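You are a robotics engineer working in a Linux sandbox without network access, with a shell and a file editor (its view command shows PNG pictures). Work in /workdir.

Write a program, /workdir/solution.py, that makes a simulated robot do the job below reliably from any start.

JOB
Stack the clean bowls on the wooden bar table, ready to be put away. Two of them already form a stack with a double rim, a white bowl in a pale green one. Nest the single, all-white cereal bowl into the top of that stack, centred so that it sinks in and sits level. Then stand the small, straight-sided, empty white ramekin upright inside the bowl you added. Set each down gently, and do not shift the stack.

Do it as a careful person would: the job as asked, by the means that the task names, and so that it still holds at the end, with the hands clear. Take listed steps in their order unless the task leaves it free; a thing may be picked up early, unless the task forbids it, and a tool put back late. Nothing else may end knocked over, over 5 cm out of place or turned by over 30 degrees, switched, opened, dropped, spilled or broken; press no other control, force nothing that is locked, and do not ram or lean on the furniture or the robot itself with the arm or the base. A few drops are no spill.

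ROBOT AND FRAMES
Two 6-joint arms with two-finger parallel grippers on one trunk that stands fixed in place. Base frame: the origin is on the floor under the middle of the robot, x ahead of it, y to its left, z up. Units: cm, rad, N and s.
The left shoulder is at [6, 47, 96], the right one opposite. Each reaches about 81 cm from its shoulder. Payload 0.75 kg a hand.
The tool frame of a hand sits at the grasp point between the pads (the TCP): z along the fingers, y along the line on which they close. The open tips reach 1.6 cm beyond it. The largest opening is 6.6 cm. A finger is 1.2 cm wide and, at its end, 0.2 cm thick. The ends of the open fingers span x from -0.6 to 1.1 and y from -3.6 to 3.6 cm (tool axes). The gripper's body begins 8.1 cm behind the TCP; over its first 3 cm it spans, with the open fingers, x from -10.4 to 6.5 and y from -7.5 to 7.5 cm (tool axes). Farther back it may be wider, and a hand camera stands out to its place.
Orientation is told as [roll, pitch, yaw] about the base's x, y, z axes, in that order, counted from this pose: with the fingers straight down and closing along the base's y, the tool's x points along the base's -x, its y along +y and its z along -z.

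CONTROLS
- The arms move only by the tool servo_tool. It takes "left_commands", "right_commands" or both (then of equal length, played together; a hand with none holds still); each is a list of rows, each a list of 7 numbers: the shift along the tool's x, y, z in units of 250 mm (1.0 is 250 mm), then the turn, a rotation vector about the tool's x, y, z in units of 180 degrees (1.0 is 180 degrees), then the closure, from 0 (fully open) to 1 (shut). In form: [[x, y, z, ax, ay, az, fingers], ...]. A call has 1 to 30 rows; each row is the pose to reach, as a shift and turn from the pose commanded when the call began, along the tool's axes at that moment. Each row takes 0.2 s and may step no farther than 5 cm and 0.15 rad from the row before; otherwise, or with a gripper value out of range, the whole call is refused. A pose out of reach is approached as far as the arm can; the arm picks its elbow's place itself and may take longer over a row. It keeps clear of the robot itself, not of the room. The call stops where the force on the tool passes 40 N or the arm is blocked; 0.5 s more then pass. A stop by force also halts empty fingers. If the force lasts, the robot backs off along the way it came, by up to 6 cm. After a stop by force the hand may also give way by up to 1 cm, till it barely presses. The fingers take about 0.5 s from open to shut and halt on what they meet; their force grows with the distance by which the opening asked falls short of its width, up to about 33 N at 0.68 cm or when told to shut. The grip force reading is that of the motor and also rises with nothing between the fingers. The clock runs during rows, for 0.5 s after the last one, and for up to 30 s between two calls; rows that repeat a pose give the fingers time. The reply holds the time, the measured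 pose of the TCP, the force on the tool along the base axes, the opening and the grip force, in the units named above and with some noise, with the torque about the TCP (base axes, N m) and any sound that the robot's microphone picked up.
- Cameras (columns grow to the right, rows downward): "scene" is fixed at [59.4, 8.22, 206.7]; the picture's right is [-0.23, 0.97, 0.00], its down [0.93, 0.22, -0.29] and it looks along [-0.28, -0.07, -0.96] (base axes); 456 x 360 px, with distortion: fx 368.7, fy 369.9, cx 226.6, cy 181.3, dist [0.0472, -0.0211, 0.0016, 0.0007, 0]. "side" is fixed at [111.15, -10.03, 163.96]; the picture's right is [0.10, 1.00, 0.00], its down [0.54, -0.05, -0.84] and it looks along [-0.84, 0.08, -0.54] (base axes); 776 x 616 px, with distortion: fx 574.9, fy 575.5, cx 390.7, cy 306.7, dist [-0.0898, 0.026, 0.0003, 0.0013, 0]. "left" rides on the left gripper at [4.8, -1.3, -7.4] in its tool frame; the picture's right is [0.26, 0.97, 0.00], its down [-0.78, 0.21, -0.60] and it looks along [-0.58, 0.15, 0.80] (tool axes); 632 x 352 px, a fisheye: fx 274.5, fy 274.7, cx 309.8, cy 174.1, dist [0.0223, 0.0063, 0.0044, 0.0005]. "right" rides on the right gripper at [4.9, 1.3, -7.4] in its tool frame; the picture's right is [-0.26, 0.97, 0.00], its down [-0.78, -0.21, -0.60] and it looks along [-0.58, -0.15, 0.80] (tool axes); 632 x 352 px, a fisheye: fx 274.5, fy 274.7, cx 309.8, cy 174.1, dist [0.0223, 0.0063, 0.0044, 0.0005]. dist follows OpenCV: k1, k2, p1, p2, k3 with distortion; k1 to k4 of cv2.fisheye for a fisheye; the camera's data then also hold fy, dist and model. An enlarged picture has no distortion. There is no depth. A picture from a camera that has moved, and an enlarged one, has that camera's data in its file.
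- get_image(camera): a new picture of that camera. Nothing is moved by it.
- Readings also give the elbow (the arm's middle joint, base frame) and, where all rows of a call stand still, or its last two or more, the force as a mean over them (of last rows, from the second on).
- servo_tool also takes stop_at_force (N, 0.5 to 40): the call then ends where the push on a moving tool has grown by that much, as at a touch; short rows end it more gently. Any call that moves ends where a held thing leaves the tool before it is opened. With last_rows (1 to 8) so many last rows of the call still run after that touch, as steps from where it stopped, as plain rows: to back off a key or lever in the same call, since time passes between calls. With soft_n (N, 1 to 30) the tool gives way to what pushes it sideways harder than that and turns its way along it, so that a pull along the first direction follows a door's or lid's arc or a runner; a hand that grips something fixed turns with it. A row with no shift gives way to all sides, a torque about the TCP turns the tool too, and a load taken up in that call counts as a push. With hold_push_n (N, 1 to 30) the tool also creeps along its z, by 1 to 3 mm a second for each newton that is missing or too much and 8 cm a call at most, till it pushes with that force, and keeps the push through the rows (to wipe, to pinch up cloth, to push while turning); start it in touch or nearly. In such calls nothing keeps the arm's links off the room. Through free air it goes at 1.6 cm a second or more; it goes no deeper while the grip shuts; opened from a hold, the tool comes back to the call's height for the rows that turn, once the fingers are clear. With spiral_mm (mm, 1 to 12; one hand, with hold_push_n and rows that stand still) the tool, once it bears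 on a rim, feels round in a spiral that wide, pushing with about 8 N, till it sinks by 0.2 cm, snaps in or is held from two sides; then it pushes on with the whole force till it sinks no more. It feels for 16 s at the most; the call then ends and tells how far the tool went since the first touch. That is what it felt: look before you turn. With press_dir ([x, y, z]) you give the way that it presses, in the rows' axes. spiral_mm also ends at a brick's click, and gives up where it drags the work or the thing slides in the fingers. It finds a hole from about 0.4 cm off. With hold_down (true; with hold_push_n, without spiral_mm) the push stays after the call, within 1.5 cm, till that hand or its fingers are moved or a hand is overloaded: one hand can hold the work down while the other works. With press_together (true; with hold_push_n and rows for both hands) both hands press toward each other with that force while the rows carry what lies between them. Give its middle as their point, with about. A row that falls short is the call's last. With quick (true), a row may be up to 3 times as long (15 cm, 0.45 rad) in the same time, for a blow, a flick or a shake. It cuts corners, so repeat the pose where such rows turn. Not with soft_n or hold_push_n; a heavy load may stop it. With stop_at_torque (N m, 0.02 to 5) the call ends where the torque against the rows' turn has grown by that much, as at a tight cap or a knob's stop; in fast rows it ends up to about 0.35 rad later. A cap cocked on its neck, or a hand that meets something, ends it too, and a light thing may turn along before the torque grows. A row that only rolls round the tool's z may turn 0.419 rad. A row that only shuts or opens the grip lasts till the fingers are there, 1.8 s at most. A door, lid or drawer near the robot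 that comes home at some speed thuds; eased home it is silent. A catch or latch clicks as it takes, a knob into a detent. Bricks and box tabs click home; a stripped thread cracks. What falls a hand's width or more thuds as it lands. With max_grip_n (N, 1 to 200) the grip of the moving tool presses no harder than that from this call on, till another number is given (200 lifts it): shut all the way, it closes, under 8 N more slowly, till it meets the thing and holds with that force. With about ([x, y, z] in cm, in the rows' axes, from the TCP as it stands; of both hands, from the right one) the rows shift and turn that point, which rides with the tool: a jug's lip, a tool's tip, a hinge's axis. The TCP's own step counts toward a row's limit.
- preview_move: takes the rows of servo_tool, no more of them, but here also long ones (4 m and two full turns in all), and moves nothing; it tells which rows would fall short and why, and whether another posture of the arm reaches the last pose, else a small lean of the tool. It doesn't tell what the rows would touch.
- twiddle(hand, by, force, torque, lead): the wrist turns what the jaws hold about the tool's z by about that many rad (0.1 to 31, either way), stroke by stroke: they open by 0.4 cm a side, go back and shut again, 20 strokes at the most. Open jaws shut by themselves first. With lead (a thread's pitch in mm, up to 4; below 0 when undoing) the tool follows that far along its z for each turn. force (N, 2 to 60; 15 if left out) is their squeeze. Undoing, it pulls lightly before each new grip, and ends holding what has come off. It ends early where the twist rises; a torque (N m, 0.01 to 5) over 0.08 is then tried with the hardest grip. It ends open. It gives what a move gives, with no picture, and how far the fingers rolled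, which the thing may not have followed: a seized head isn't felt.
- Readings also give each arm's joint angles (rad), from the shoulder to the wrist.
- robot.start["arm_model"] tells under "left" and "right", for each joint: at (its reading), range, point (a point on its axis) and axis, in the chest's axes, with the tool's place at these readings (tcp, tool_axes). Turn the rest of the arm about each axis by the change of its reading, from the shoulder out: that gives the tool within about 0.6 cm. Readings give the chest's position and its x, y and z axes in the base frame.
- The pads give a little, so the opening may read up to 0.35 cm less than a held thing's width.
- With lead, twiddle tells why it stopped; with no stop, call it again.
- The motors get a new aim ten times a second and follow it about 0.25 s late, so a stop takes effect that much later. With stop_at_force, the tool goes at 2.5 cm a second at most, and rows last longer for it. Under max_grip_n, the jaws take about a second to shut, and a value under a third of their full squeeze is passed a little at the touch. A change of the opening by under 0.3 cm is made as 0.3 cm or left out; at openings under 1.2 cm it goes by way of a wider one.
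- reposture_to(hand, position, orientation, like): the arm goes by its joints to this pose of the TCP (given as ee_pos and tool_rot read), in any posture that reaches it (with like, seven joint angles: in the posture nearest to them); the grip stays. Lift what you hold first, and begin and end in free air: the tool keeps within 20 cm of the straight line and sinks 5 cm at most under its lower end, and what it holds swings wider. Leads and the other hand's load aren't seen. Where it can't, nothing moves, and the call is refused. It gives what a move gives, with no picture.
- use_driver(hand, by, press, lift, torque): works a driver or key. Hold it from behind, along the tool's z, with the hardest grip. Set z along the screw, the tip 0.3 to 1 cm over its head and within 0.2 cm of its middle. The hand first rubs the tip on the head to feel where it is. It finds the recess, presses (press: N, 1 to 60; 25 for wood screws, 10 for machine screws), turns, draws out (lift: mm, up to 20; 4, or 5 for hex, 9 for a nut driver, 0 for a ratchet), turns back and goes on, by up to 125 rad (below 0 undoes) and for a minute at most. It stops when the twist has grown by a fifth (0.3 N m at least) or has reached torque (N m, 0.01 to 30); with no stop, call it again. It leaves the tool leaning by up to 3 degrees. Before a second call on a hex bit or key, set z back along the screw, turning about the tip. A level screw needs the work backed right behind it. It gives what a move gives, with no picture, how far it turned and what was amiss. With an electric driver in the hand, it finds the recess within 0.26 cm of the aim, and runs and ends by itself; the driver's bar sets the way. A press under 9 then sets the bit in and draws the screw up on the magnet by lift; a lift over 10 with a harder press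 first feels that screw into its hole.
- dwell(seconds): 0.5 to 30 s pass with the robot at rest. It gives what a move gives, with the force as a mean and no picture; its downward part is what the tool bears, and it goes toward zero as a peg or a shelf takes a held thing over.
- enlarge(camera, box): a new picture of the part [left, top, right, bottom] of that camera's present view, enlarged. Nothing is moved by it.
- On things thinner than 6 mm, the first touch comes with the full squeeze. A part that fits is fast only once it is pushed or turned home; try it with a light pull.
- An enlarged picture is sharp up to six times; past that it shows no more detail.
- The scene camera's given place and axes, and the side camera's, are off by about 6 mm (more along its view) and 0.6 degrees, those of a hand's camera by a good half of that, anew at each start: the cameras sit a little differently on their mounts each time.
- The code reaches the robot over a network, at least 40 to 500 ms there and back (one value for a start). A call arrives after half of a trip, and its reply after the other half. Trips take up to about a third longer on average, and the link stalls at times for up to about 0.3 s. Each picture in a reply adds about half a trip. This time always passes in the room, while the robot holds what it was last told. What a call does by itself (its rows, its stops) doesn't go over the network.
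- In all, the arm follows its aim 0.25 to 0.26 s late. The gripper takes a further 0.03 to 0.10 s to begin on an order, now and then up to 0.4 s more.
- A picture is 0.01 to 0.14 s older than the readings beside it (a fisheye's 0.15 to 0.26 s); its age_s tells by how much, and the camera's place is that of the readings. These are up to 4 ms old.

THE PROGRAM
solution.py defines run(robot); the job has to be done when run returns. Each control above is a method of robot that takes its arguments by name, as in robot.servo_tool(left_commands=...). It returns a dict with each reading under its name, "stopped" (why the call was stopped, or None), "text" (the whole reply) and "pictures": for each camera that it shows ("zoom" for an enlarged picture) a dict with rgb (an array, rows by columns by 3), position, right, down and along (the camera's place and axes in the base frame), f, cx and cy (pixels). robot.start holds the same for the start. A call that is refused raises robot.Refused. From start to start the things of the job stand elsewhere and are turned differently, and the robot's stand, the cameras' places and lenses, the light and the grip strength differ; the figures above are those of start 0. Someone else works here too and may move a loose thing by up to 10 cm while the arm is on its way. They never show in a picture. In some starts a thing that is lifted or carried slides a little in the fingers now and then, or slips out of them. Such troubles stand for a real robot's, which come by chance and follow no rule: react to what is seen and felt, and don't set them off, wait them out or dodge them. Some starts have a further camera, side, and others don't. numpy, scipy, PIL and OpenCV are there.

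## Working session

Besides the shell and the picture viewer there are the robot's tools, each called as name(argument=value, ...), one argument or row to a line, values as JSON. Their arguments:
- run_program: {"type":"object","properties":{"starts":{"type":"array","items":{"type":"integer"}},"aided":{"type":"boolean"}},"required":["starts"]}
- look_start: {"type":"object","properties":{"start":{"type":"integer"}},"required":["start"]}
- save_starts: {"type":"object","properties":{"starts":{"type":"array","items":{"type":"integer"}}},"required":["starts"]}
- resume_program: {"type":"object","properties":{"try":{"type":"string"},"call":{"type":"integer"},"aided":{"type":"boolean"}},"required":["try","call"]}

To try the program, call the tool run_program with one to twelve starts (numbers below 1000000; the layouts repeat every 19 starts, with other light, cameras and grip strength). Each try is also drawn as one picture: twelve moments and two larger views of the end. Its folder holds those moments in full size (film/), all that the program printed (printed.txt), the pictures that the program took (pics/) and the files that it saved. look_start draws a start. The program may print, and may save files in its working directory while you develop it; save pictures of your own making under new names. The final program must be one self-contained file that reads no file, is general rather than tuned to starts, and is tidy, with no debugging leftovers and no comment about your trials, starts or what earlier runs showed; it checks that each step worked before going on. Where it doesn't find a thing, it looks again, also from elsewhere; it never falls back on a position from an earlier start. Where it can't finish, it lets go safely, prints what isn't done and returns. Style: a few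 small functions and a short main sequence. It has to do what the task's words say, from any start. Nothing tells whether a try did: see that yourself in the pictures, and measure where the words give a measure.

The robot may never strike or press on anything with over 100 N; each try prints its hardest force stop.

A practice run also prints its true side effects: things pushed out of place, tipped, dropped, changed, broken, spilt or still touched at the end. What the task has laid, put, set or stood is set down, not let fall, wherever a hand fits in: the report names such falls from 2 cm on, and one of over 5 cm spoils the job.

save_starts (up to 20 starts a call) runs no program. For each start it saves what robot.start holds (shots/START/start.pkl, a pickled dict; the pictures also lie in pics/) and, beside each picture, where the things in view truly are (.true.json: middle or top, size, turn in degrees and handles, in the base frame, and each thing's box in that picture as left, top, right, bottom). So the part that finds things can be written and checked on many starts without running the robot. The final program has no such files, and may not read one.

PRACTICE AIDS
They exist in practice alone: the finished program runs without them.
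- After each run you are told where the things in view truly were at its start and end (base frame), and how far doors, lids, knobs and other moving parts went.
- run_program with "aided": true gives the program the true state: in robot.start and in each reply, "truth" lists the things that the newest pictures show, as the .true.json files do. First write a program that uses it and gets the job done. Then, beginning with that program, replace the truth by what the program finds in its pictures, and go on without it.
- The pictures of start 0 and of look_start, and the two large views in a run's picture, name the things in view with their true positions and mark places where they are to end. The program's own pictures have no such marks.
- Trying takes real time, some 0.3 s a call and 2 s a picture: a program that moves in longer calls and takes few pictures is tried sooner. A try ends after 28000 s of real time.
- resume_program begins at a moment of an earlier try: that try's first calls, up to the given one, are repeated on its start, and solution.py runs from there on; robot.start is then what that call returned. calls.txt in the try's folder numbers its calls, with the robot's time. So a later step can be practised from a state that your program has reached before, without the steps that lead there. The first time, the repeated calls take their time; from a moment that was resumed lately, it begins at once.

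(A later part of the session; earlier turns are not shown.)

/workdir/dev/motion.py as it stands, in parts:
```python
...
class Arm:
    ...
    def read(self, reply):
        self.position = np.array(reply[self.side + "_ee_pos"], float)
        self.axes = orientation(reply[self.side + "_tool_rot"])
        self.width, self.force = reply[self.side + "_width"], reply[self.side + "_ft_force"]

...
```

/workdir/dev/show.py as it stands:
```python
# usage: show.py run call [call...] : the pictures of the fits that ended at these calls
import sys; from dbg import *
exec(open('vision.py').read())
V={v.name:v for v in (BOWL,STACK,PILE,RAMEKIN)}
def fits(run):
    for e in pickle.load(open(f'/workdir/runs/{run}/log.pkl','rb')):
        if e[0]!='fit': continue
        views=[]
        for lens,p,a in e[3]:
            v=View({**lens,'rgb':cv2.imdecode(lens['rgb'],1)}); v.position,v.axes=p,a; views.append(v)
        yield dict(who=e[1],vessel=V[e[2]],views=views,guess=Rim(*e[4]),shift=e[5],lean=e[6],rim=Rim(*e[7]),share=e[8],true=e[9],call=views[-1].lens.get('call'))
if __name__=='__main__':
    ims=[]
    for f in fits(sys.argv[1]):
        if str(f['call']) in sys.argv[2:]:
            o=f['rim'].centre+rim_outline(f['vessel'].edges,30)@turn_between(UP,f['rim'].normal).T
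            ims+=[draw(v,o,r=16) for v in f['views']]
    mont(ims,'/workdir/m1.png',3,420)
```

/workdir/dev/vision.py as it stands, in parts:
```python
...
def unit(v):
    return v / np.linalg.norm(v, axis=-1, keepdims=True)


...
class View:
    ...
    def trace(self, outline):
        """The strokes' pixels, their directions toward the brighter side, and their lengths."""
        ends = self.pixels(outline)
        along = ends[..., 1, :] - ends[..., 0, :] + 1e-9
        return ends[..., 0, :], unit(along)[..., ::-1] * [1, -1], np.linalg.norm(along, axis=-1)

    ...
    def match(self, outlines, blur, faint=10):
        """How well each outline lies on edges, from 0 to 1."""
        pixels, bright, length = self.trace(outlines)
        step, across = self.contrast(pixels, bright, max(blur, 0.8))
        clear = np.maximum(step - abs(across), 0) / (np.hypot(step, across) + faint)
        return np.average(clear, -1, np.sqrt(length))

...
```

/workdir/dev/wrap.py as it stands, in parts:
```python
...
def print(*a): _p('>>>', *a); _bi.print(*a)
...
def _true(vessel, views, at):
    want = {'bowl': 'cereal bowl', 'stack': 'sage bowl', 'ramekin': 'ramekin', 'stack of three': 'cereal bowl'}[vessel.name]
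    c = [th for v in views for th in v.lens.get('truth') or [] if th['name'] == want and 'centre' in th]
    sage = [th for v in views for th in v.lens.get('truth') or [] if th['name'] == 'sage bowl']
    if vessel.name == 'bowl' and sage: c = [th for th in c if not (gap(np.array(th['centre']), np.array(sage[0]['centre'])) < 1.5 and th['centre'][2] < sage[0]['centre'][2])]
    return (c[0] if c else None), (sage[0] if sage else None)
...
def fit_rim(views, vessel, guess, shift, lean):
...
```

```bash
cd /workdir; grep -v "lower n3\|outline\[" runs/022_start40/trace.txt | sed -n '28,85p' | cut -c1-210
```

```text
#40 t49.8 take n5 d[ 0.07 -0.82 -1.82] r0 p[32.57, 1.25, 108.35] F[-0.6, 1.4, -11.2] w0.54 g32.8 q6 1.553 
  fit[take] bowl sc,si,ri#43 c[ 35.67  -6.5  109.22] n[-0.    0.03] dg1.6 share 0.64 [0.89 0.85 0.18] | true [35.6, -5.7, 106.1] t2 y-94.0 err [ 0.07 -0.89  0.03] 
#44 t54.7 carry n12 d[-9.26  2.15 -8.48] r10 p[38.2, 10.66, 114.69] F[0.3, -2.2, -11.3] w0.54 g32.6 q6 1.534 
  fit[carry] bowl sc,si,ri#47 c[ 42.4    3.53 115.38] n[0.01 0.01] dg0.2 share 0.61 [0.45 0.69 0.71] | true [42.3, 4.5, 112.3] t1 y-83.0 err [ 0.07 -1.   -0.02] 
#48 t59.5 carry n13 d[-12.34   3.58  -2.11] r16 p[45.13, 21.87, 115.22] F[19.4, -12.4, 9.1] w0.51 g33.1 q6 1.52 
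  fit[carry] bowl sc,si,ri#51 c[ 50.96  16.55 115.85] n[0.03 0.06] dg0.5 share 0.72 [0.93 0.79 0.46] | true [50.8, 17.4, 112.7] t4 y-64.0 err [ 0.05 -1.02  0.05] 
  fit[carry] stack sc,si,ri#54 c[ 50.99  15.99 107.07] n[-0.  0.] dg0.0 share 0.44 [0.56 0.36 0.41] | true [51.0, 17.0, 104.0] t0 y90.0 err [-0.01 -1.01 -0.03] 
#55 t64.3 centre n5 d[0.3  0.89 2.97] r4 p[45.32, 21.55, 112.33] F[18.7, -10.4, 7.1] w0.47 g32.9 q6 1.548 
  fit[centre] bowl sc,si,ri#58 c[ 51.15  16.36 112.91] n[0.01 0.03] dg0.1 share 0.76 [0.94 0.85 0.47] | true [51.1, 17.3, 109.8] t2 y-61.0 err [ 0.02 -1.03  0.01] 
#59 t67.3 centre n4 d[0.39 0.76 2.01] r2 p[45.07, 21.09, 110.29] F[16.2, -10.6, 5.4] w0.47 g33.3 q6 1.566 
  fit[centre] bowl sc,si,ri#62 c[ 50.9   15.91 110.89] n[-0.  0.] dg0.1 share 0.78 [0.94 0.8  0.62] | true [50.9, 16.9, 107.8] t0 y-61.0 err [ 0.01 -1.   -0.01] 
  fit[touch_down] bowl sc,si,ri#79 c[ 50.82  15.88 109.19] n[-0.03  0.01] dg0.0 share 0.79 [0.92 0.77 0.68] | true [50.9, 16.8, 106.1] t2 y-62.0 err [ 0.01 -0.96 -0.  ] sage [50.9, 17.0, 104.1] y90.0
#80 t89.6 slide_off n1 d[0. 0. 0.] r0 p[45.13, 21.04, 108.49] F[4.2, -2.4, 3.6] w0.89 g0.0 q6 1.573 
#81 t90.9 hoist n3 d[-0.02 -0.06 -0.41] r0 p[44.98, 21.15, 108.48] F[1.3, -1.8, -8.1] w0.89 g0.0 q6 1.573 
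#82 t92.1 hoist n3 d[-0.02 -0.06 -0.41] r0 p[45.01, 21.13, 108.54] F[5.3, -5.7, -5.6] w0.9 g0.1 q6 1.573 
#83 t93.4 hoist n3 d[-0.02 -0.06 -0.41] r0 p[44.84, 21.22, 108.98] F[7.0, -6.3, -2.0] w0.97 g1.3 q6 1.571 
#84 t94.7 hoist n3 d[-0.02 -0.06 -0.41] r0 p[44.71, 21.33, 109.44] F[13.9, -10.5, 5.5] w0.97 g0.5 q6 1.571 
#85 t96.6 slide_off n1 d[0. 0. 0.] r0 p[44.6, 21.25, 109.45] F[-6.0, 3.5, -3.8] w2.45 g0.1 q6 1.571 
  fit[nest_bowl] bowl sc,si,ri#88 c[ 50.64  16.12 108.46] n[ 0.07 -0.03] dg0.8 share 0.82 [0.91 0.69 0.85] | true [50.4, 17.2, 105.4] t5 y-55.0 err [ 0.01 -1.   -0.03] sage [50.7, 17.1, 104.1] y89.0
#89 t99.9 take n4 d[0. 0. 0.] r0 p[44.59, 21.31, 109.4] F[-1.3, 0.2, -0.6] w0.34 g32.7 q6 1.571 
#90 t101.1 hoist n3 d[-0.02 -0.06 -0.41] r0 p[44.67, 21.42, 109.41] F[7.2, -6.0, -3.5] w0.34 g32.9 q6 1.571 
#91 t102.4 hoist n3 d[-0.02 -0.06 -0.41] r0 p[44.6, 21.52, 109.83] F[13.4, -7.8, 0.4] w0.34 g32.8 q6 1.571 
#92 t103.7 hoist n3 d[-0.02 -0.06 -0.41] r0 p[44.46, 21.62, 110.59] F[5.5, -3.1, -2.8] w0.36 g32.9 q6 1.573 
#93 t105.3 take n5 d[-0.11 -0.88 -1.79] r0 p[44.28, 21.69, 112.76] F[-2.2, 3.1, -12.1] w0.39 g32.8 q6 1.571 
  fit[take] bowl sc,si,ri#96 c[ 50.26  16.24 109.45] n[ 0.3  -0.16] dg4.5 share 0.84 [0.85 0.78 0.91] | true [49.4, 17.7, 106.5] t20 y-56.0 err [-0.05 -0.96  0.03] 
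#97 t108.9 centre n6 d[-0.29 -0.25 -0.28] r20 p[44.53, 21.71, 113.44] F[-5.9, 3.7, -7.4] w0.0 g23.7 q6 1.585 stopped in row 4 (left hand): the held thing left the tool; the commanded pose is now the measured on
>>> Looking again: a move was stopped: stopped in row 4 (left hand): the held thing left the tool; the commanded pose is now the measured one.
#98 t110.2 hoist n3 d[-0.03 -0.15 -0.4 ] r0 p[44.56, 21.8, 113.44] F[2.6, -1.9, 0.8] w0.0 g23.5 q6 1.581 
#99 t111.4 hoist n3 d[-0.03 -0.15 -0.4 ] r0 p[44.54, 21.84, 113.44] F[1.4, -0.4, -6.6] w0.0 g24.0 q6 1.581 
#100 t112.7 hoist n3 d[-0.03 -0.15 -0.4 ] r0 p[44.51, 21.82, 113.47] F[5.0, -3.9, -1.3] w0.0 g24.2 q6 1.581 
#101 t114.0 hoist n3 d[-0.03 -0.15 -0.4 ] r0 p[44.38, 21.89, 113.84] F[1.2, -2.3, -7.8] w0.0 g24.0 q6 1.581 
#102 t115.2 hoist n3 d[-0.03 -0.15 -0.4 ] r0 p[44.29, 22.08, 114.38] F[7.0, -4.5, -0.6] w0.0 g23.6 q6 1.581 
#103 t117.2 withdraw n1 d[0. 0. 0.] r0 p[44.25, 22.08, 114.38] F[-3.4, 2.4, -4.1] w1.71 g0.0 q6 1.583 
#104 t118.4 hoist n3 d[-0.03 -0.15 -0.4 ] r1 p[44.17, 22.16, 114.86] F[7.0, -3.1, -3.6] w1.71 g0.1 q6 1.585 
#105 t119.7 hoist n3 d[-0.03 -0.15 -0.4 ] r1 p[44.07, 22.19, 115.15] F[7.5, -4.5, 0.4] w1.71 g0.1 q6 1.585 
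#106 t121.0 hoist n3 d[-0.03 -0.15 -0.4 ] r1 p[43.87, 22.2, 115.62] F[7.1, -6.6, 1.6] w1.71 g0.0 q6 1.576 
#107 t122.9 withdraw n6 d[ 0.  -0.  -3.5] r0 p[41.62, 23.52, 118.12] F[4.1, -1.4, -6.9] w1.71 g0.1 q6 1.581 
#108 t124.5 withdraw n5 d[ 0.    5.12 -6.21] r0 p[34.94, 28.06, 119.64] F[10.4, -5.0, 7.8] w1.71 g0.1 q6 1.583 
#109 t126.5 withdraw n1 d[0. 0. 0.] r0 p[34.96, 28.11, 119.64] F[3.5, 0.0, 4.6] w6.56 g0.2 q6 1.592 
#110 t129.9 withdraw n14 d[-12.61  13.67  -7.01] r70 p[29.58, 46.89, 116.13] F[-7.0, -0.8, -6.9] w6.56 g0.0 q6 -0.01 
  fit[locate] bowl sc,si,ri#113 c[ 50.58  16.04 109.11] n[ 0.26 -0.17] dg0.4 share 0.86 [0.92 0.71 0.95] | true [49.8, 17.5, 106.2] t19 y-54.0 err [-0.03 -0.92 -0.03] sage [50.9, 16.9, 104.1] y90.0
  swing 0 pitch 0
#114 t134.8 pick n13 d[-14.8  -26.11  -6.09] r60 p[44.33, 21.1, 122.46] F[-16.5, 12.7, -20.0] w6.56 g0.1 q6 1.559 
  fit[pick] bowl le#115 c[ 49.65  17.18 109.73] n[ 0.31 -0.13] dg1.6 share 0.63 [0.63] | true [49.8, 17.5, 106.2] t19 y-54.0 err [-1.12  0.07  0.61] 
#116 t137.5 pick n6 d[-0.52  1.93  4.89] r13 p[44.92, 21.08, 117.21] F[-15.8, 9.3, -13.9] w6.56 g0.1 q6 1.562 
  fit[pick] bowl le#117 c[ 49.96  17.17 109.73] n[ 0.31 -0.12] dg0.3 share 0.54 [0.53] | true [49.8, 17.5, 106.2] t19 y-54.0 err [-0.8   0.05  0.61] 
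#118 t139.4 pick n1 d[0. 0. 0.] r0 p[44.92, 21.11, 117.2] F[-20.2, 11.5, -18.2] w2.35 g0.1 q6 1.562 
#119 t140.8 pick n4 d[-0.35  0.4   2.85] r5 p[45.26, 21.07, 114.56] F[3.0, -1.8, 7.4] w2.35 g0.0 q6 1.569 
  fit[pick] bowl le#120 c[ 50.09  17.1  109.9 ] n[ 0.33 -0.11] dg0.2 share 0.42 [0.41] | true [49.8, 17.5, 106.2] t19 y-54.0 err [-0.74 -0.07  0.8 ] 
  fit[pick] bowl le#126 c[ 50.34  17.31 109.53] n[ 0.29 -0.13] dg0.5 share 0.40 [0.39] | true [49.8, 17.5, 106.2] t19 y-54.0 err [-0.36  0.22  0.39] 
#127 t150.1 pick n4 d[-0.04 -0.02 -1.84] r1 p[45.27, 21.31, 114.88] F[-20.2, 11.3, -17.7] w2.35 g0.1 q6 1.567 
  fit[pick] bowl le#128 c[ 50.06  17.09 109.89] n[ 0.33 -0.1 ] dg0.5 share 0.44 [0.42] | true [49.8, 17.5, 106.2] t19 y-54.0 err [-0.77 -0.1   0.79] 
  fit[pick] bowl le#135 c[ 50.31  17.25 109.62] n[ 0.31 -0.12] dg0.4 share 0.39 [0.4] | true [49.8, 17.5, 106.2] t19 y-54.0 err [-0.44  0.14  0.5 ] 
#136 t160.5 pick n4 d[ 0.17 -0.04 -1.91] r1 p[45.36, 21.24, 114.16] F[-3.2, 3.1, -10.8] w2.35 g0.0 q6 1.566 
  fit[pick] bowl le#137 c[ 50.11  17.1  109.89] n[ 0.33 -0.1 ] dg0.4 share 0.40 [0.38] | true [49.8, 17.5, 106.2] t19 y-54.0 err [-0.72 -0.08  0.78] 
  fit[pick] bowl le#145 c[ 50.28  17.25 109.62] n[ 0.31 -0.12] dg0.3 share 0.39 [0.39] | true [49.8, 17.5, 106.2] t19 y-54.0 err [-0.49  0.13  0.5 ] 
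#146 t172.2 pick n4 d[ 0.1  -0.15 -1.77] r1 p[45.12, 21.37, 115.04] F[-13.3, 7.3, -13.6] w2.35 g0.1 q6 1.567 
  fit[pick] bowl le#147 c[ 50.06  17.12 109.86] n[ 0.33 -0.11] dg0.3 share 0.42 [0.41] | true [49.8, 17.5, 106.2] t19 y-54.0 err [-0.75 -0.04  0.75] 
```

```bash
cd /workdir; python3 - <<'E'
import re,glob,numpy as np
good=[];bad=[]
for f in sorted(glob.glob('runs/02[012]_start*/trace.txt')+glob.glob('runs/014_start*/trace.txt')):
    rows=[]
    for l in open(f):
        m=re.match(r'  fit\[(\w+)\] (.+?) (\S+)#(\d+) c\[(.*?)\] n\[(.*?)\] dg(\S+) share (\S+) \[(.*?)\].*err \[(.*?)\]',l)
        if m and m[1] not in('pick','search','true_up'):
            rows.append((f[5:-10],m[1],m[2],m[3],m[4],float(m[8]),np.array(m[9].split(),float),np.array(m[10].split(),float)))
    if not rows: continue
    bias=np.median([r[-1] for r in rows],0)
    for r in rows:
        e=np.linalg.norm(r[-1]-bias); (good if e<1.0 else bad).append((*r[:7],round(e,2)))
print(len(good),len(bad))
print('lowest good by max'); [print(g) for g in sorted(good,key=lambda g:g[6].max())[:10]]
print('lowest good by mean'); [print(g) for g in sorted(good,key=lambda g:g[5])[:8]]
print('bad'); [print(g) for g in sorted(bad,key=lambda g:-g[6].max())[:40]]
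E
```

```text
703 18
lowest good by max
('020_start28', 'centre', 'ramekin', 'sc,si,ri', '335', 0.31, array([0.31, 0.34, 0.3 ]), np.float64(0.11))
('020_start28', 'centre', 'ramekin', 'sc,si,ri', '694', 0.29, array([0.18, 0.34, 0.33]), np.float64(0.13))
('020_start31', 'centre', 'ramekin', 'sc,si,ri', '398', 0.31, array([0.38, 0.34, 0.2 ]), np.float64(0.01))
('022_start36', 'carry', 'stack', 'sc,si,ri', '52', 0.29, array([0.1 , 0.4 , 0.35]), np.float64(0.24))
('022_start38', 'carry', 'stack', 'sc,si,ri', '53', 0.32, array([0.3 , 0.41, 0.26]), np.float64(0.13))
('014_start25', 'carry', 'stack', 'sc,si,ri', '43', 0.34, array([0.42, 0.28, 0.33]), np.float64(0.23))
('020_start31', 'carry', 'stack', 'sc,si,ri', '95', 0.38, array([0.42, 0.4 , 0.31]), np.float64(0.19))
('020_start31', 'centre', 'ramekin', 'sc,si,ri', '513', 0.34, array([0.42, 0.3 , 0.29]), np.float64(0.09))
('021_start31', 'carry', 'stack', 'sc,si,ri', '53', 0.4, array([0.42, 0.4 , 0.38]), np.float64(0.06))
('020_start31', 'centre', 'ramekin', 'sc,si,ri', '246', 0.33, array([0.44, 0.17, 0.4 ]), np.float64(0.12))
lowest good by mean
('014_start25', 'carry', 'ramekin', 'sc,si,ri', '125', 0.27, array([0.62, 0.  , 0.19]), np.float64(0.09))
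('020_start33', 'carry', 'stack', 'sc,si,ri', '72', 0.27, array([0.08, 0.51, 0.25]), np.float64(0.36))
('020_start28', 'centre', 'ramekin', 'sc,si,ri', '694', 0.29, array([0.18, 0.34, 0.33]), np.float64(0.13))
('020_start31', 'centre', 'ramekin', 'sc,si,ri', '314', 0.29, array([0.13, 0.55, 0.2 ]), np.float64(0.11))
('021_start33', 'carry', 'stack', 'sc,si,ri', '51', 0.29, array([0.14, 0.47, 0.24]), np.float64(0.43))
('022_start36', 'carry', 'stack', 'sc,si,ri', '52', 0.29, array([0.1 , 0.4 , 0.35]), np.float64(0.24))
('014_start25', 'centre', 'ramekin', 'sc,si,ri', '136', 0.3, array([0.63, 0.02, 0.24]), np.float64(0.07))
('014_start25', 'centre', 'ramekin', 'sc,si,ri', '140', 0.3, array([0.62, 0.03, 0.26]), np.float64(0.09))
bad
('020_start28', 'locate', 'bowl', 'sc,si,ri', '55', 0.68, array([1.  , 0.62, 0.41]), np.float64(17.17))
('021_start28', 'locate', 'bowl', 'sc,si,ri', '37', 0.7, array([1.  , 0.62, 0.47]), np.float64(19.91))
('022_start39', 'locate', 'bowl', 'sc,si,ri', '36', 0.66, array([1.  , 0.31, 0.67]), np.float64(23.85))
('020_start28', 'locate', 'bowl', 'sc,si,ri', '97', 0.64, array([0.94, 0.72, 0.27]), np.float64(14.77))
('020_start33', 'locate', 'bowl', 'sc,si,ri', '35', 0.58, array([0.78, 0.45, 0.54]), np.float64(17.16))
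('020_start33', 'carry', 'ramekin', 'sc,si,ri', '345', 0.45, array([0.12, 0.72, 0.53]), np.float64(1.59))
('021_start35', 'locate', 'bowl', 'sc,si,ri', '38', 0.64, array([0.72, 0.71, 0.51]), np.float64(21.54))
('014_start24', 'locate', 'bowl', 'sc,si,ri', '34', 0.56, array([0.55, 0.47, 0.66]), np.float64(20.58))
('021_start33', 'carry', 'ramekin', 'sc,si,ri', '126', 0.4, array([0.06, 0.66, 0.46]), np.float64(1.66))
('022_start51', 'locate', 'bowl', 'sc,ri', '53', 0.59, array([0.62, 0.56]), np.float64(14.38))
('022_start49', 'centre', 'ramekin', 'sc,ri', '165', 0.33, array([0.04, 0.61]), np.float64(1.16))
('020_start31', 'locate', 'ramekin', 'sc,si,ri', '634', 0.21, array([0.04, 0.54, 0.04]), np.float64(2.71))
('020_start31', 'locate', 'bowl', 'sc,si,ri', '57', 0.36, array([0.29, 0.47, 0.28]), np.float64(2.84))
('020_start34', 'locate', 'ramekin', 'sc,si,ri', '152', 0.11, array([0.1 , 0.06, 0.18]), np.float64(18.1))
('021_start28', 'locate', 'ramekin', 'sc,si,ri', '194', 0.09, array([0.03, 0.09, 0.15]), np.float64(23.85))
('022_start48', 'locate', 'ramekin', 'sc,ri', '141', 0.09, array([0.07, 0.12]), np.float64(143.23))
('022_start37', 'locate', 'ramekin', 'sc,si,ri', '168', 0.06, array([0.08, 0.06, 0.04]), np.float64(15.4))
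('022_start37', 'locate', 'ramekin', 'sc,si,ri', '121', 0.06, array([0.07, 0.07, 0.05]), np.float64(13.86))
```

```bash
cd /workdir/dev; cat > ray.py <<'E'
import sys,glob,re; from dbg import *
exec(open('show.py').read().split("if __name__")[0])
from multiprocessing import Pool
def job(run):
    F=list(fits(run)); out=[]
    def mid(f,rim): return rim.centre-rim.normal*(2.12 if f['vessel'].name=='ramekin' else 3.1)
    multi=[mid(f,f['rim'])-f['true']['centre'] for f in F if len(f['views'])>1 and f['true'] and f['share']>.5 and f['who']!='locate']
    bias=np.median(multi,0)
    for f in F:
        if f['who'] not in('true_up','touch_down','stand_ramekin','centre','nest_bowl') or not f['true']: continue
        for v in f['views']:
            if v.lens['cam']!='right': continue
            g=f['rim'] if len(f['views'])>1 else f['guess']
            rim,share=fit_rim([v],f['vessel'],g,1.5,0.1 if f['who']!='true_up' else 0)
            e=mid(f,rim)-f['true']['centre']-bias; ray=unit(rim.centre-v.position)
            out.append((f['vessel'].name,f['who'],e@ray,np.linalg.norm(e-(e@ray)*ray),share))
    s=run+' '
    for n in('stack','bowl','ramekin'):
        o=np.array([x[2:] for x in out if x[0]==n and x[4]>.28])
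        if len(o): s+=f'| {n} n{len(o)} along {np.median(o[:,0]):+.2f} sd {o[:,0].std():.2f} across {np.median(o[:,1]):.2f} sh {np.median(o[:,2]):.2f}'
    return s
runs=[d.split('/')[-1] for d in sorted(glob.glob('/workdir/runs/02[12]_start*'))]
with Pool(4) as p:
    for s in p.map(job,runs): print(s)
E
nproc; time OMP_NUM_THREADS=1 python3 ray.py
```

```text
2
021_start28 | stack n1 along -0.29 sd 0.00 across 0.16 sh 0.63| bowl n10 along +0.22 sd 0.04 across 0.13 sh 0.88| ramekin n4 along +0.42 sd 0.07 across 0.15 sh 0.56
021_start31 | stack n1 along -0.45 sd 0.00 across 0.21 sh 0.66| bowl n4 along -0.15 sd 0.02 across 0.06 sh 0.90| ramekin n7 along +0.02 sd 0.10 across 0.12 sh 0.59
021_start33 | stack n1 along -0.99 sd 0.00 across 0.14 sh 0.53| bowl n4 along -0.16 sd 0.03 across 0.22 sh 0.91| ramekin n4 along -0.06 sd 0.08 across 0.29 sh 0.63
021_start35 | stack n1 along -0.08 sd 0.00 across 0.22 sh 0.85| bowl n4 along +0.13 sd 0.02 across 0.06 sh 0.89| ramekin n4 along +0.24 sd 0.13 across 0.06 sh 0.59
022_start36 | stack n1 along +0.23 sd 0.00 across 0.08 sh 0.43| bowl n7 along +0.12 sd 0.03 across 0.20 sh 0.88| ramekin n4 along +0.33 sd 0.14 across 0.23 sh 0.61
022_start37 | stack n1 along -0.33 sd 0.00 across 0.10 sh 0.71| bowl n5 along -0.04 sd 0.03 across 0.07 sh 0.89| ramekin n16 along +0.10 sd 0.26 across 0.06 sh 0.62
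022_start38 | stack n1 along -0.57 sd 0.00 across 0.18 sh 0.64| bowl n15 along +0.19 sd 0.04 across 0.10 sh 0.91| ramekin n5 along +0.32 sd 0.11 across 0.13 sh 0.59
022_start39 | stack n1 along -0.11 sd 0.00 across 0.09 sh 0.75| bowl n8 along +0.01 sd 0.05 across 0.06 sh 0.90| ramekin n4 along +0.20 sd 0.68 across 0.15 sh 0.60
022_start40 | stack n1 along -0.41 sd 0.00 across 0.08 sh 0.69| bowl n4 along -0.03 sd 0.02 across 0.04 sh 0.89
022_start48 | bowl n5 along -0.01 sd 0.02 across 0.04 sh 0.88
022_start49 | stack n1 along -0.74 sd 0.00 across 0.46 sh 0.57| bowl n8 along +0.07 sd 0.05 across 0.04 sh 0.88| ramekin n7 along +0.30 sd 0.09 across 0.14 sh 0.62
022_start51 | stack n1 along -0.33 sd 0.00 across 0.25 sh 0.61| bowl n5 along +0.18 sd 0.03 across 0.07 sh 0.88| ramekin n5 along +0.33 sd 0.15 across 0.12 sh 0.64
real	0m26.516s
user	0m48.264s
sys	0m3.197s
```

```bash
cd /workdir; grep -h "fit\[carry\] stack" runs/014_*/trace.txt runs/02*/trace.txt | sed -E 's/.*fit\[carry\] (stack( of three)?) ([a-z,]+)#.*dg([0-9.]+) share ([0-9.]+) (\[[^]]*\]).*/\1 \3 dg\4 \6/' | sort | paste - - | column -t -s$'\t'
```

```text
bash: column: command not found
```

```bash
cd /workdir; grep -h "fit\[carry\] stack" runs/014_*/trace.txt runs/02*/trace.txt | sed -E 's/.*fit\[carry\] (stack( of three)?) ([a-z,]+)#.*dg([0-9.]+) share ([0-9.]+) (\[[^]]*\]).*/\1 \4 \6/; s/stack of three/pile/' | sort | paste - - -
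```

```text
pile 0.0 [0.39 0.27 0.74]	pile 0.0 [0.47 0.45 0.12]	pile 0.0 [0.47 0.55 0.18]
pile 0.0 [0.48 0.47 0.33]	pile 0.0 [0.53 0.63]	pile 0.0 [0.54 0.73 0.69]
pile 0.0 [0.58 0.45 0.53]	pile 0.0 [0.58 0.46 0.68]	pile 0.0 [0.61 0.77 0.61]
pile 0.0 [0.62 0.72 0.71]	pile 0.0 [0.62 0.75 0.67]	pile 0.0 [0.67 0.71 0.72]
pile 0.0 [0.68 0.34 0.7 ]	pile 0.0 [0.68 0.38 0.76]	pile 0.0 [0.68 0.57 0.75]
pile 0.0 [0.68 0.78 0.25]	pile 0.0 [0.74 0.23 0.72]	pile 0.1 [0.1  0.73]
pile 0.1 [0.48 0.55 0.18]	pile 0.1 [0.72 0.27 0.74]	pile 0.1 [0.72 0.28 0.46]
pile 0.1 [0.74 0.23 0.67]	pile 0.6 [0.68 0.23 0.77]	stack 0.0 [0.15 0.52 0.49]
stack 0.0 [0.41 0.32 0.53]	stack 0.0 [0.42 0.48]	stack 0.0 [0.56 0.36 0.41]
stack 0.1 [0.12 0.45 0.47]	stack 0.1 [0.16 0.5  0.47]	stack 0.1 [0.17 0.3  0.52]
stack 0.1 [0.23 0.32 0.54]	stack 0.1 [0.26 0.55]	stack 0.1 [0.27 0.45]
stack 0.1 [0.28 0.22 0.5 ]	stack 0.1 [0.3  0.19 0.45]	stack 0.1 [0.3  0.41 0.26]
stack 0.1 [0.31 0.31 0.49]	stack 0.1 [0.36 0.2  0.45]	stack 0.1 [0.42 0.28 0.33]
stack 0.1 [0.42 0.4  0.38]	stack 0.1 [0.46 0.38 0.52]	stack 0.1 [0.47 0.3  0.51]
stack 0.1 [0.48 0.3  0.5 ]	stack 0.3 [0.1  0.4  0.35]	stack 0.3 [0.42 0.4  0.31]
stack 0.4 [0.08 0.51 0.25]	stack 0.4 [0.14 0.47 0.24]	
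```

```bash
cd /workdir/dev; for r in 014 021 022; do python3 summ.py $r | grep -v " r#\|Looking"; done | cut -c1-90
```

```text
== 014_start22 t150.0 grip 26.7
 set b#59 z9.5 t1 s.67 | z6.4 t1 y100 [51.0,12.0]y90
 set b#69 z8.3 t2 s.66 | z5.2 t2 y91 [50.9,12.2]y91
 loc b#81 z8.2 t1 s.97 | z5.1 t0 y91 [50.8,12.2]y91
== 014_start24 t342.1 grip 33.8
 loc b#34 z6.8 t3 s.56 | z3.1 t0 y92 [56.0,17.0,104.0]y90
 set b#93 z9.1 t1 s.77 | z6.0 t0 y98 [56.0,17.1]y90
 set b#103 z8.3 t3 s.68 | z5.3 t3 y93 [55.9,17.1]y93
 loc b#115 z8.3 t2 s.79 | z5.2 t2 y93 [55.9,17.1]y93
== 014_start25 t280.9 grip 33.4
 set b#82 z8.8 t2 s.46 | z5.7 t1 y-91 [46.0,17.0]y90
 set b#89 z8.2 t1 s.54 | z5.2 t1 y-91 [45.9,17.1]y89
 loc b#100 z8.3 t1 s.68 | z5.2 t2 y-91 [45.9,17.1]y89
== 014_start26 t198.3 grip 33.7
 set b#63 z9.2 t1 s.84 | z6.1 t0 y46 [46.0,12.0]y90
 set b#71 z8.6 t0 s.86 | z5.5 t1 y48 [46.0,12.0]y90
 loc b#82 z8.6 t0 s.97 | z5.5 t1 y48 [46.0,12.0]y90
== 014_start27 t203.9 grip 27.8
 set b#66 z9.1 t1 s.84 | z6.0 t1 y119 [46.0,12.0]y90
 set b#74 z8.2 t1 s.83 | z5.2 t2 y123 [45.5,12.1]y87
 loc b#85 z8.3 t3 s.99 | z5.3 t3 y123 [45.5,12.1]y87
== 014_start28 t217.3 grip 33.7
 set b#70 z9.0 t2 s.57 | z5.9 t1 y19 [55.9,17.0]y90
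 set b#77 z8.4 t2 s.65 | z5.3 t3 y18 [55.5,17.2]y89
 loc b#89 z8.3 t2 s.84 | z5.3 t3 y17 [55.5,17.2]y89
== 021_start28 t350.1 grip 33.8
 loc b#37 z7.2 t1 s.70 | z3.1 t0 y-14 [56.0,17.0,104.0]y90
 tak b#69 z8.2 t9 s.39 | z6.0 t3 y-8 
 tou b#129 z8.4 t1 s.58 | z5.3 t1 y15 [56.1,17.0]y89
 nes b#137 z8.2 t2 s.56 | z5.1 t0 y17 [56.1,17.0]y89
 loc b#151 z8.2 t1 s.74 | z5.1 t0 y17 [56.1,17.0]y89
== 021_start31 t238.7 grip 33.6
 tou b#80 z8.8 t1 s.63 | z5.7 t1 y116 [46.0,7.0]y90
 nes b#88 z8.7 t1 s.63 | z5.7 t1 y117 [46.0,7.0]y89
 loc b#107 z8.7 t1 s.74 | z5.7 t1 y117 [46.0,7.0]y89
== 021_start33 t197.2 grip 27.8
 tou b#72 z9.5 t2 s.48 | z6.4 t1 y19 [46.0,7.0]y90
 nes b#80 z8.2 t1 s.47 | z5.1 t0 y17 [45.7,7.2]y89
 loc b#93 z8.2 t1 s.54 | z5.1 t0 y17 [45.7,7.2]y89
== 021_start35 t263.4 grip 33.5
 loc b#38 z7.2 t1 s.64 | z3.1 t0 y74 
 tak b#72 z12.3 t26 s.66 | z9.5 t27 y80 
 tou b#108 z8.9 t1 s.70 | z5.8 t1 y84 [45.9,7.0]y90
 nes b#116 z8.4 t3 s.89 | z5.3 t3 y87 [45.6,7.1]y87
 loc b#130 z8.4 t3 s.98 | z5.3 t3 y87 
== 022_start36 t332.3 grip 34.0
 tou b#72 z9.5 t1 s.60 | z6.5 t1 y-67 [51.0,12.0]y90
 nes b#80 z8.9 t1 s.62 | z5.8 t2 y-66 [51.0,12.0]y90
 tou b#113 z8.3 t2 s.63 | z5.3 t1 y-51 [51.1,11.9]y92
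 loc b#134 z8.2 t1 s.73 | z5.1 t0 y-52 [51.1,11.9]y92
== 022_start37 t487.2 grip 22.6
 tou b#79 z9.1 t1 s.64 | z6.0 t1 y123 [51.0,12.0]y90
 nes b#87 z8.2 t1 s.67 | z5.1 t0 y126 [51.0,12.0]y90
 loc b#100 z8.2 t1 s.84 | z5.1 t0 y126 [51.0,12.0]y90
== 022_start38 t280.6 grip 33.9
 tou b#83 z9.4 t1 s.71 | z6.3 t1 y104 [51.0,17.0]y90
 nes b#91 z8.9 t1 s.72 | z5.8 t1 y104 [51.0,17.0]y90
 tou b#128 z8.9 t0 s.74 | z5.8 t1 y112 [51.1,17.0]y89
 tou b#155 z8.2 t0 s.68 | z5.1 t0 y88 [51.1,17.0]y88
 loc b#175 z8.2 t0 s.83 | z5.1 t0 y88 [51.1,17.0]y88
== 022_start39 t320.6 grip 33.6
 loc b#36 z7.2 t2 s.66 | z3.1 t0 y89 [56.0,17.0,104.0]y90
 tou b#105 z9.3 t1 s.83 | z6.3 t1 y111 [56.0,17.0]y90
 nes b#113 z8.9 t1 s.82 | z5.8 t1 y114 [55.8,17.2]y91
 tou b#145 z8.6 t1 s.82 | z5.5 t1 y129 [56.1,16.9]y93
 loc b#163 z8.2 t1 s.90 | z5.1 t1 y129 [56.1,16.9]y93
== 022_start40 t486.6 grip 33.6
 tou b#79 z9.2 t2 s.79 | z6.1 t2 y-62 [50.9,17.0]y90
 nes b#88 z8.5 t4 s.82 | z5.4 t5 y-55 [50.7,17.1]y89
 tak b#96 z9.5 t19 s.84 | z6.5 t20 y-56 
 loc b#113 z9.1 t18 s.86 | z6.2 t19 y-54 [50.9,16.9]y90
 loc b#169 z9.1 t18 s.86 | z6.2 t19 y-54 [50.9,16.9]y90
 loc b#224 z9.1 t18 s.86 | z6.2 t19 y-54 [50.9,16.9]y90
 loc b#279 z9.1 t18 s.87 | z6.2 t19 y-54 [50.9,16.9]y90
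 loc b#336 z9.1 t18 s.87 | z6.2 t19 y-54 [50.9,16.9]y90
 loc b#391 z9.1 t18 s.87 | z6.2 t19 y-54 [50.9,16.9]y90
   #388 t480.6 withdraw >>> Not put in place: the bowl and the ramekin; the bowl could not
== 022_start48 t170.1 grip 33.5
    >>> NOSIDE
 tak b#40 z11.1 t18 s.90 | z8.3 t18 y102 
 tou b#74 z9.1 t2 s.83 | z6.1 t1 y118 [50.8,7.1,104.2]y90
 nes b#84 z8.1 t1 s.84 | z5.1 t0 y123 [50.5,7.2]y87
 loc b#97 z8.1 t1 s.97 | z5.1 t0 y123 
   #139 t161.8 withdraw >>> Not put in place: the ramekin; the ramekin is not to be seen.
== 022_start49 t295.2 grip 21.6
    >>> NOSIDE
 tou b#67 z9.3 t2 s.60 | z6.2 t1 y112 [46.0,12.0]y90
 nes b#74 z9.0 t3 s.60 | z5.9 t3 y111 [45.7,12.1]y88
 tou b#105 z8.7 t3 s.55 | z5.6 t2 y128 [46.0,11.8]y91
 loc b#124 z8.2 t1 s.85 | z5.1 t0 y127 [45.9,11.9]y91
== 022_start51 t266.3 grip 33.7
    >>> NOSIDE
 tak b#36 z10.0 t11 s.63 | z7.1 t9 y96 
 loc b#53 z6.9 t3 s.59 | z3.1 t0 y100 
 tou b#114 z8.6 t1 s.65 | z5.5 t1 y50 [46.0,7.0]y90
 nes b#122 z8.3 t2 s.76 | z5.2 t2 y53 [45.8,7.1]y89
 loc b#135 z8.3 t2 s.88 | z5.2 t2 y53 [45.8,7.1]y89
```

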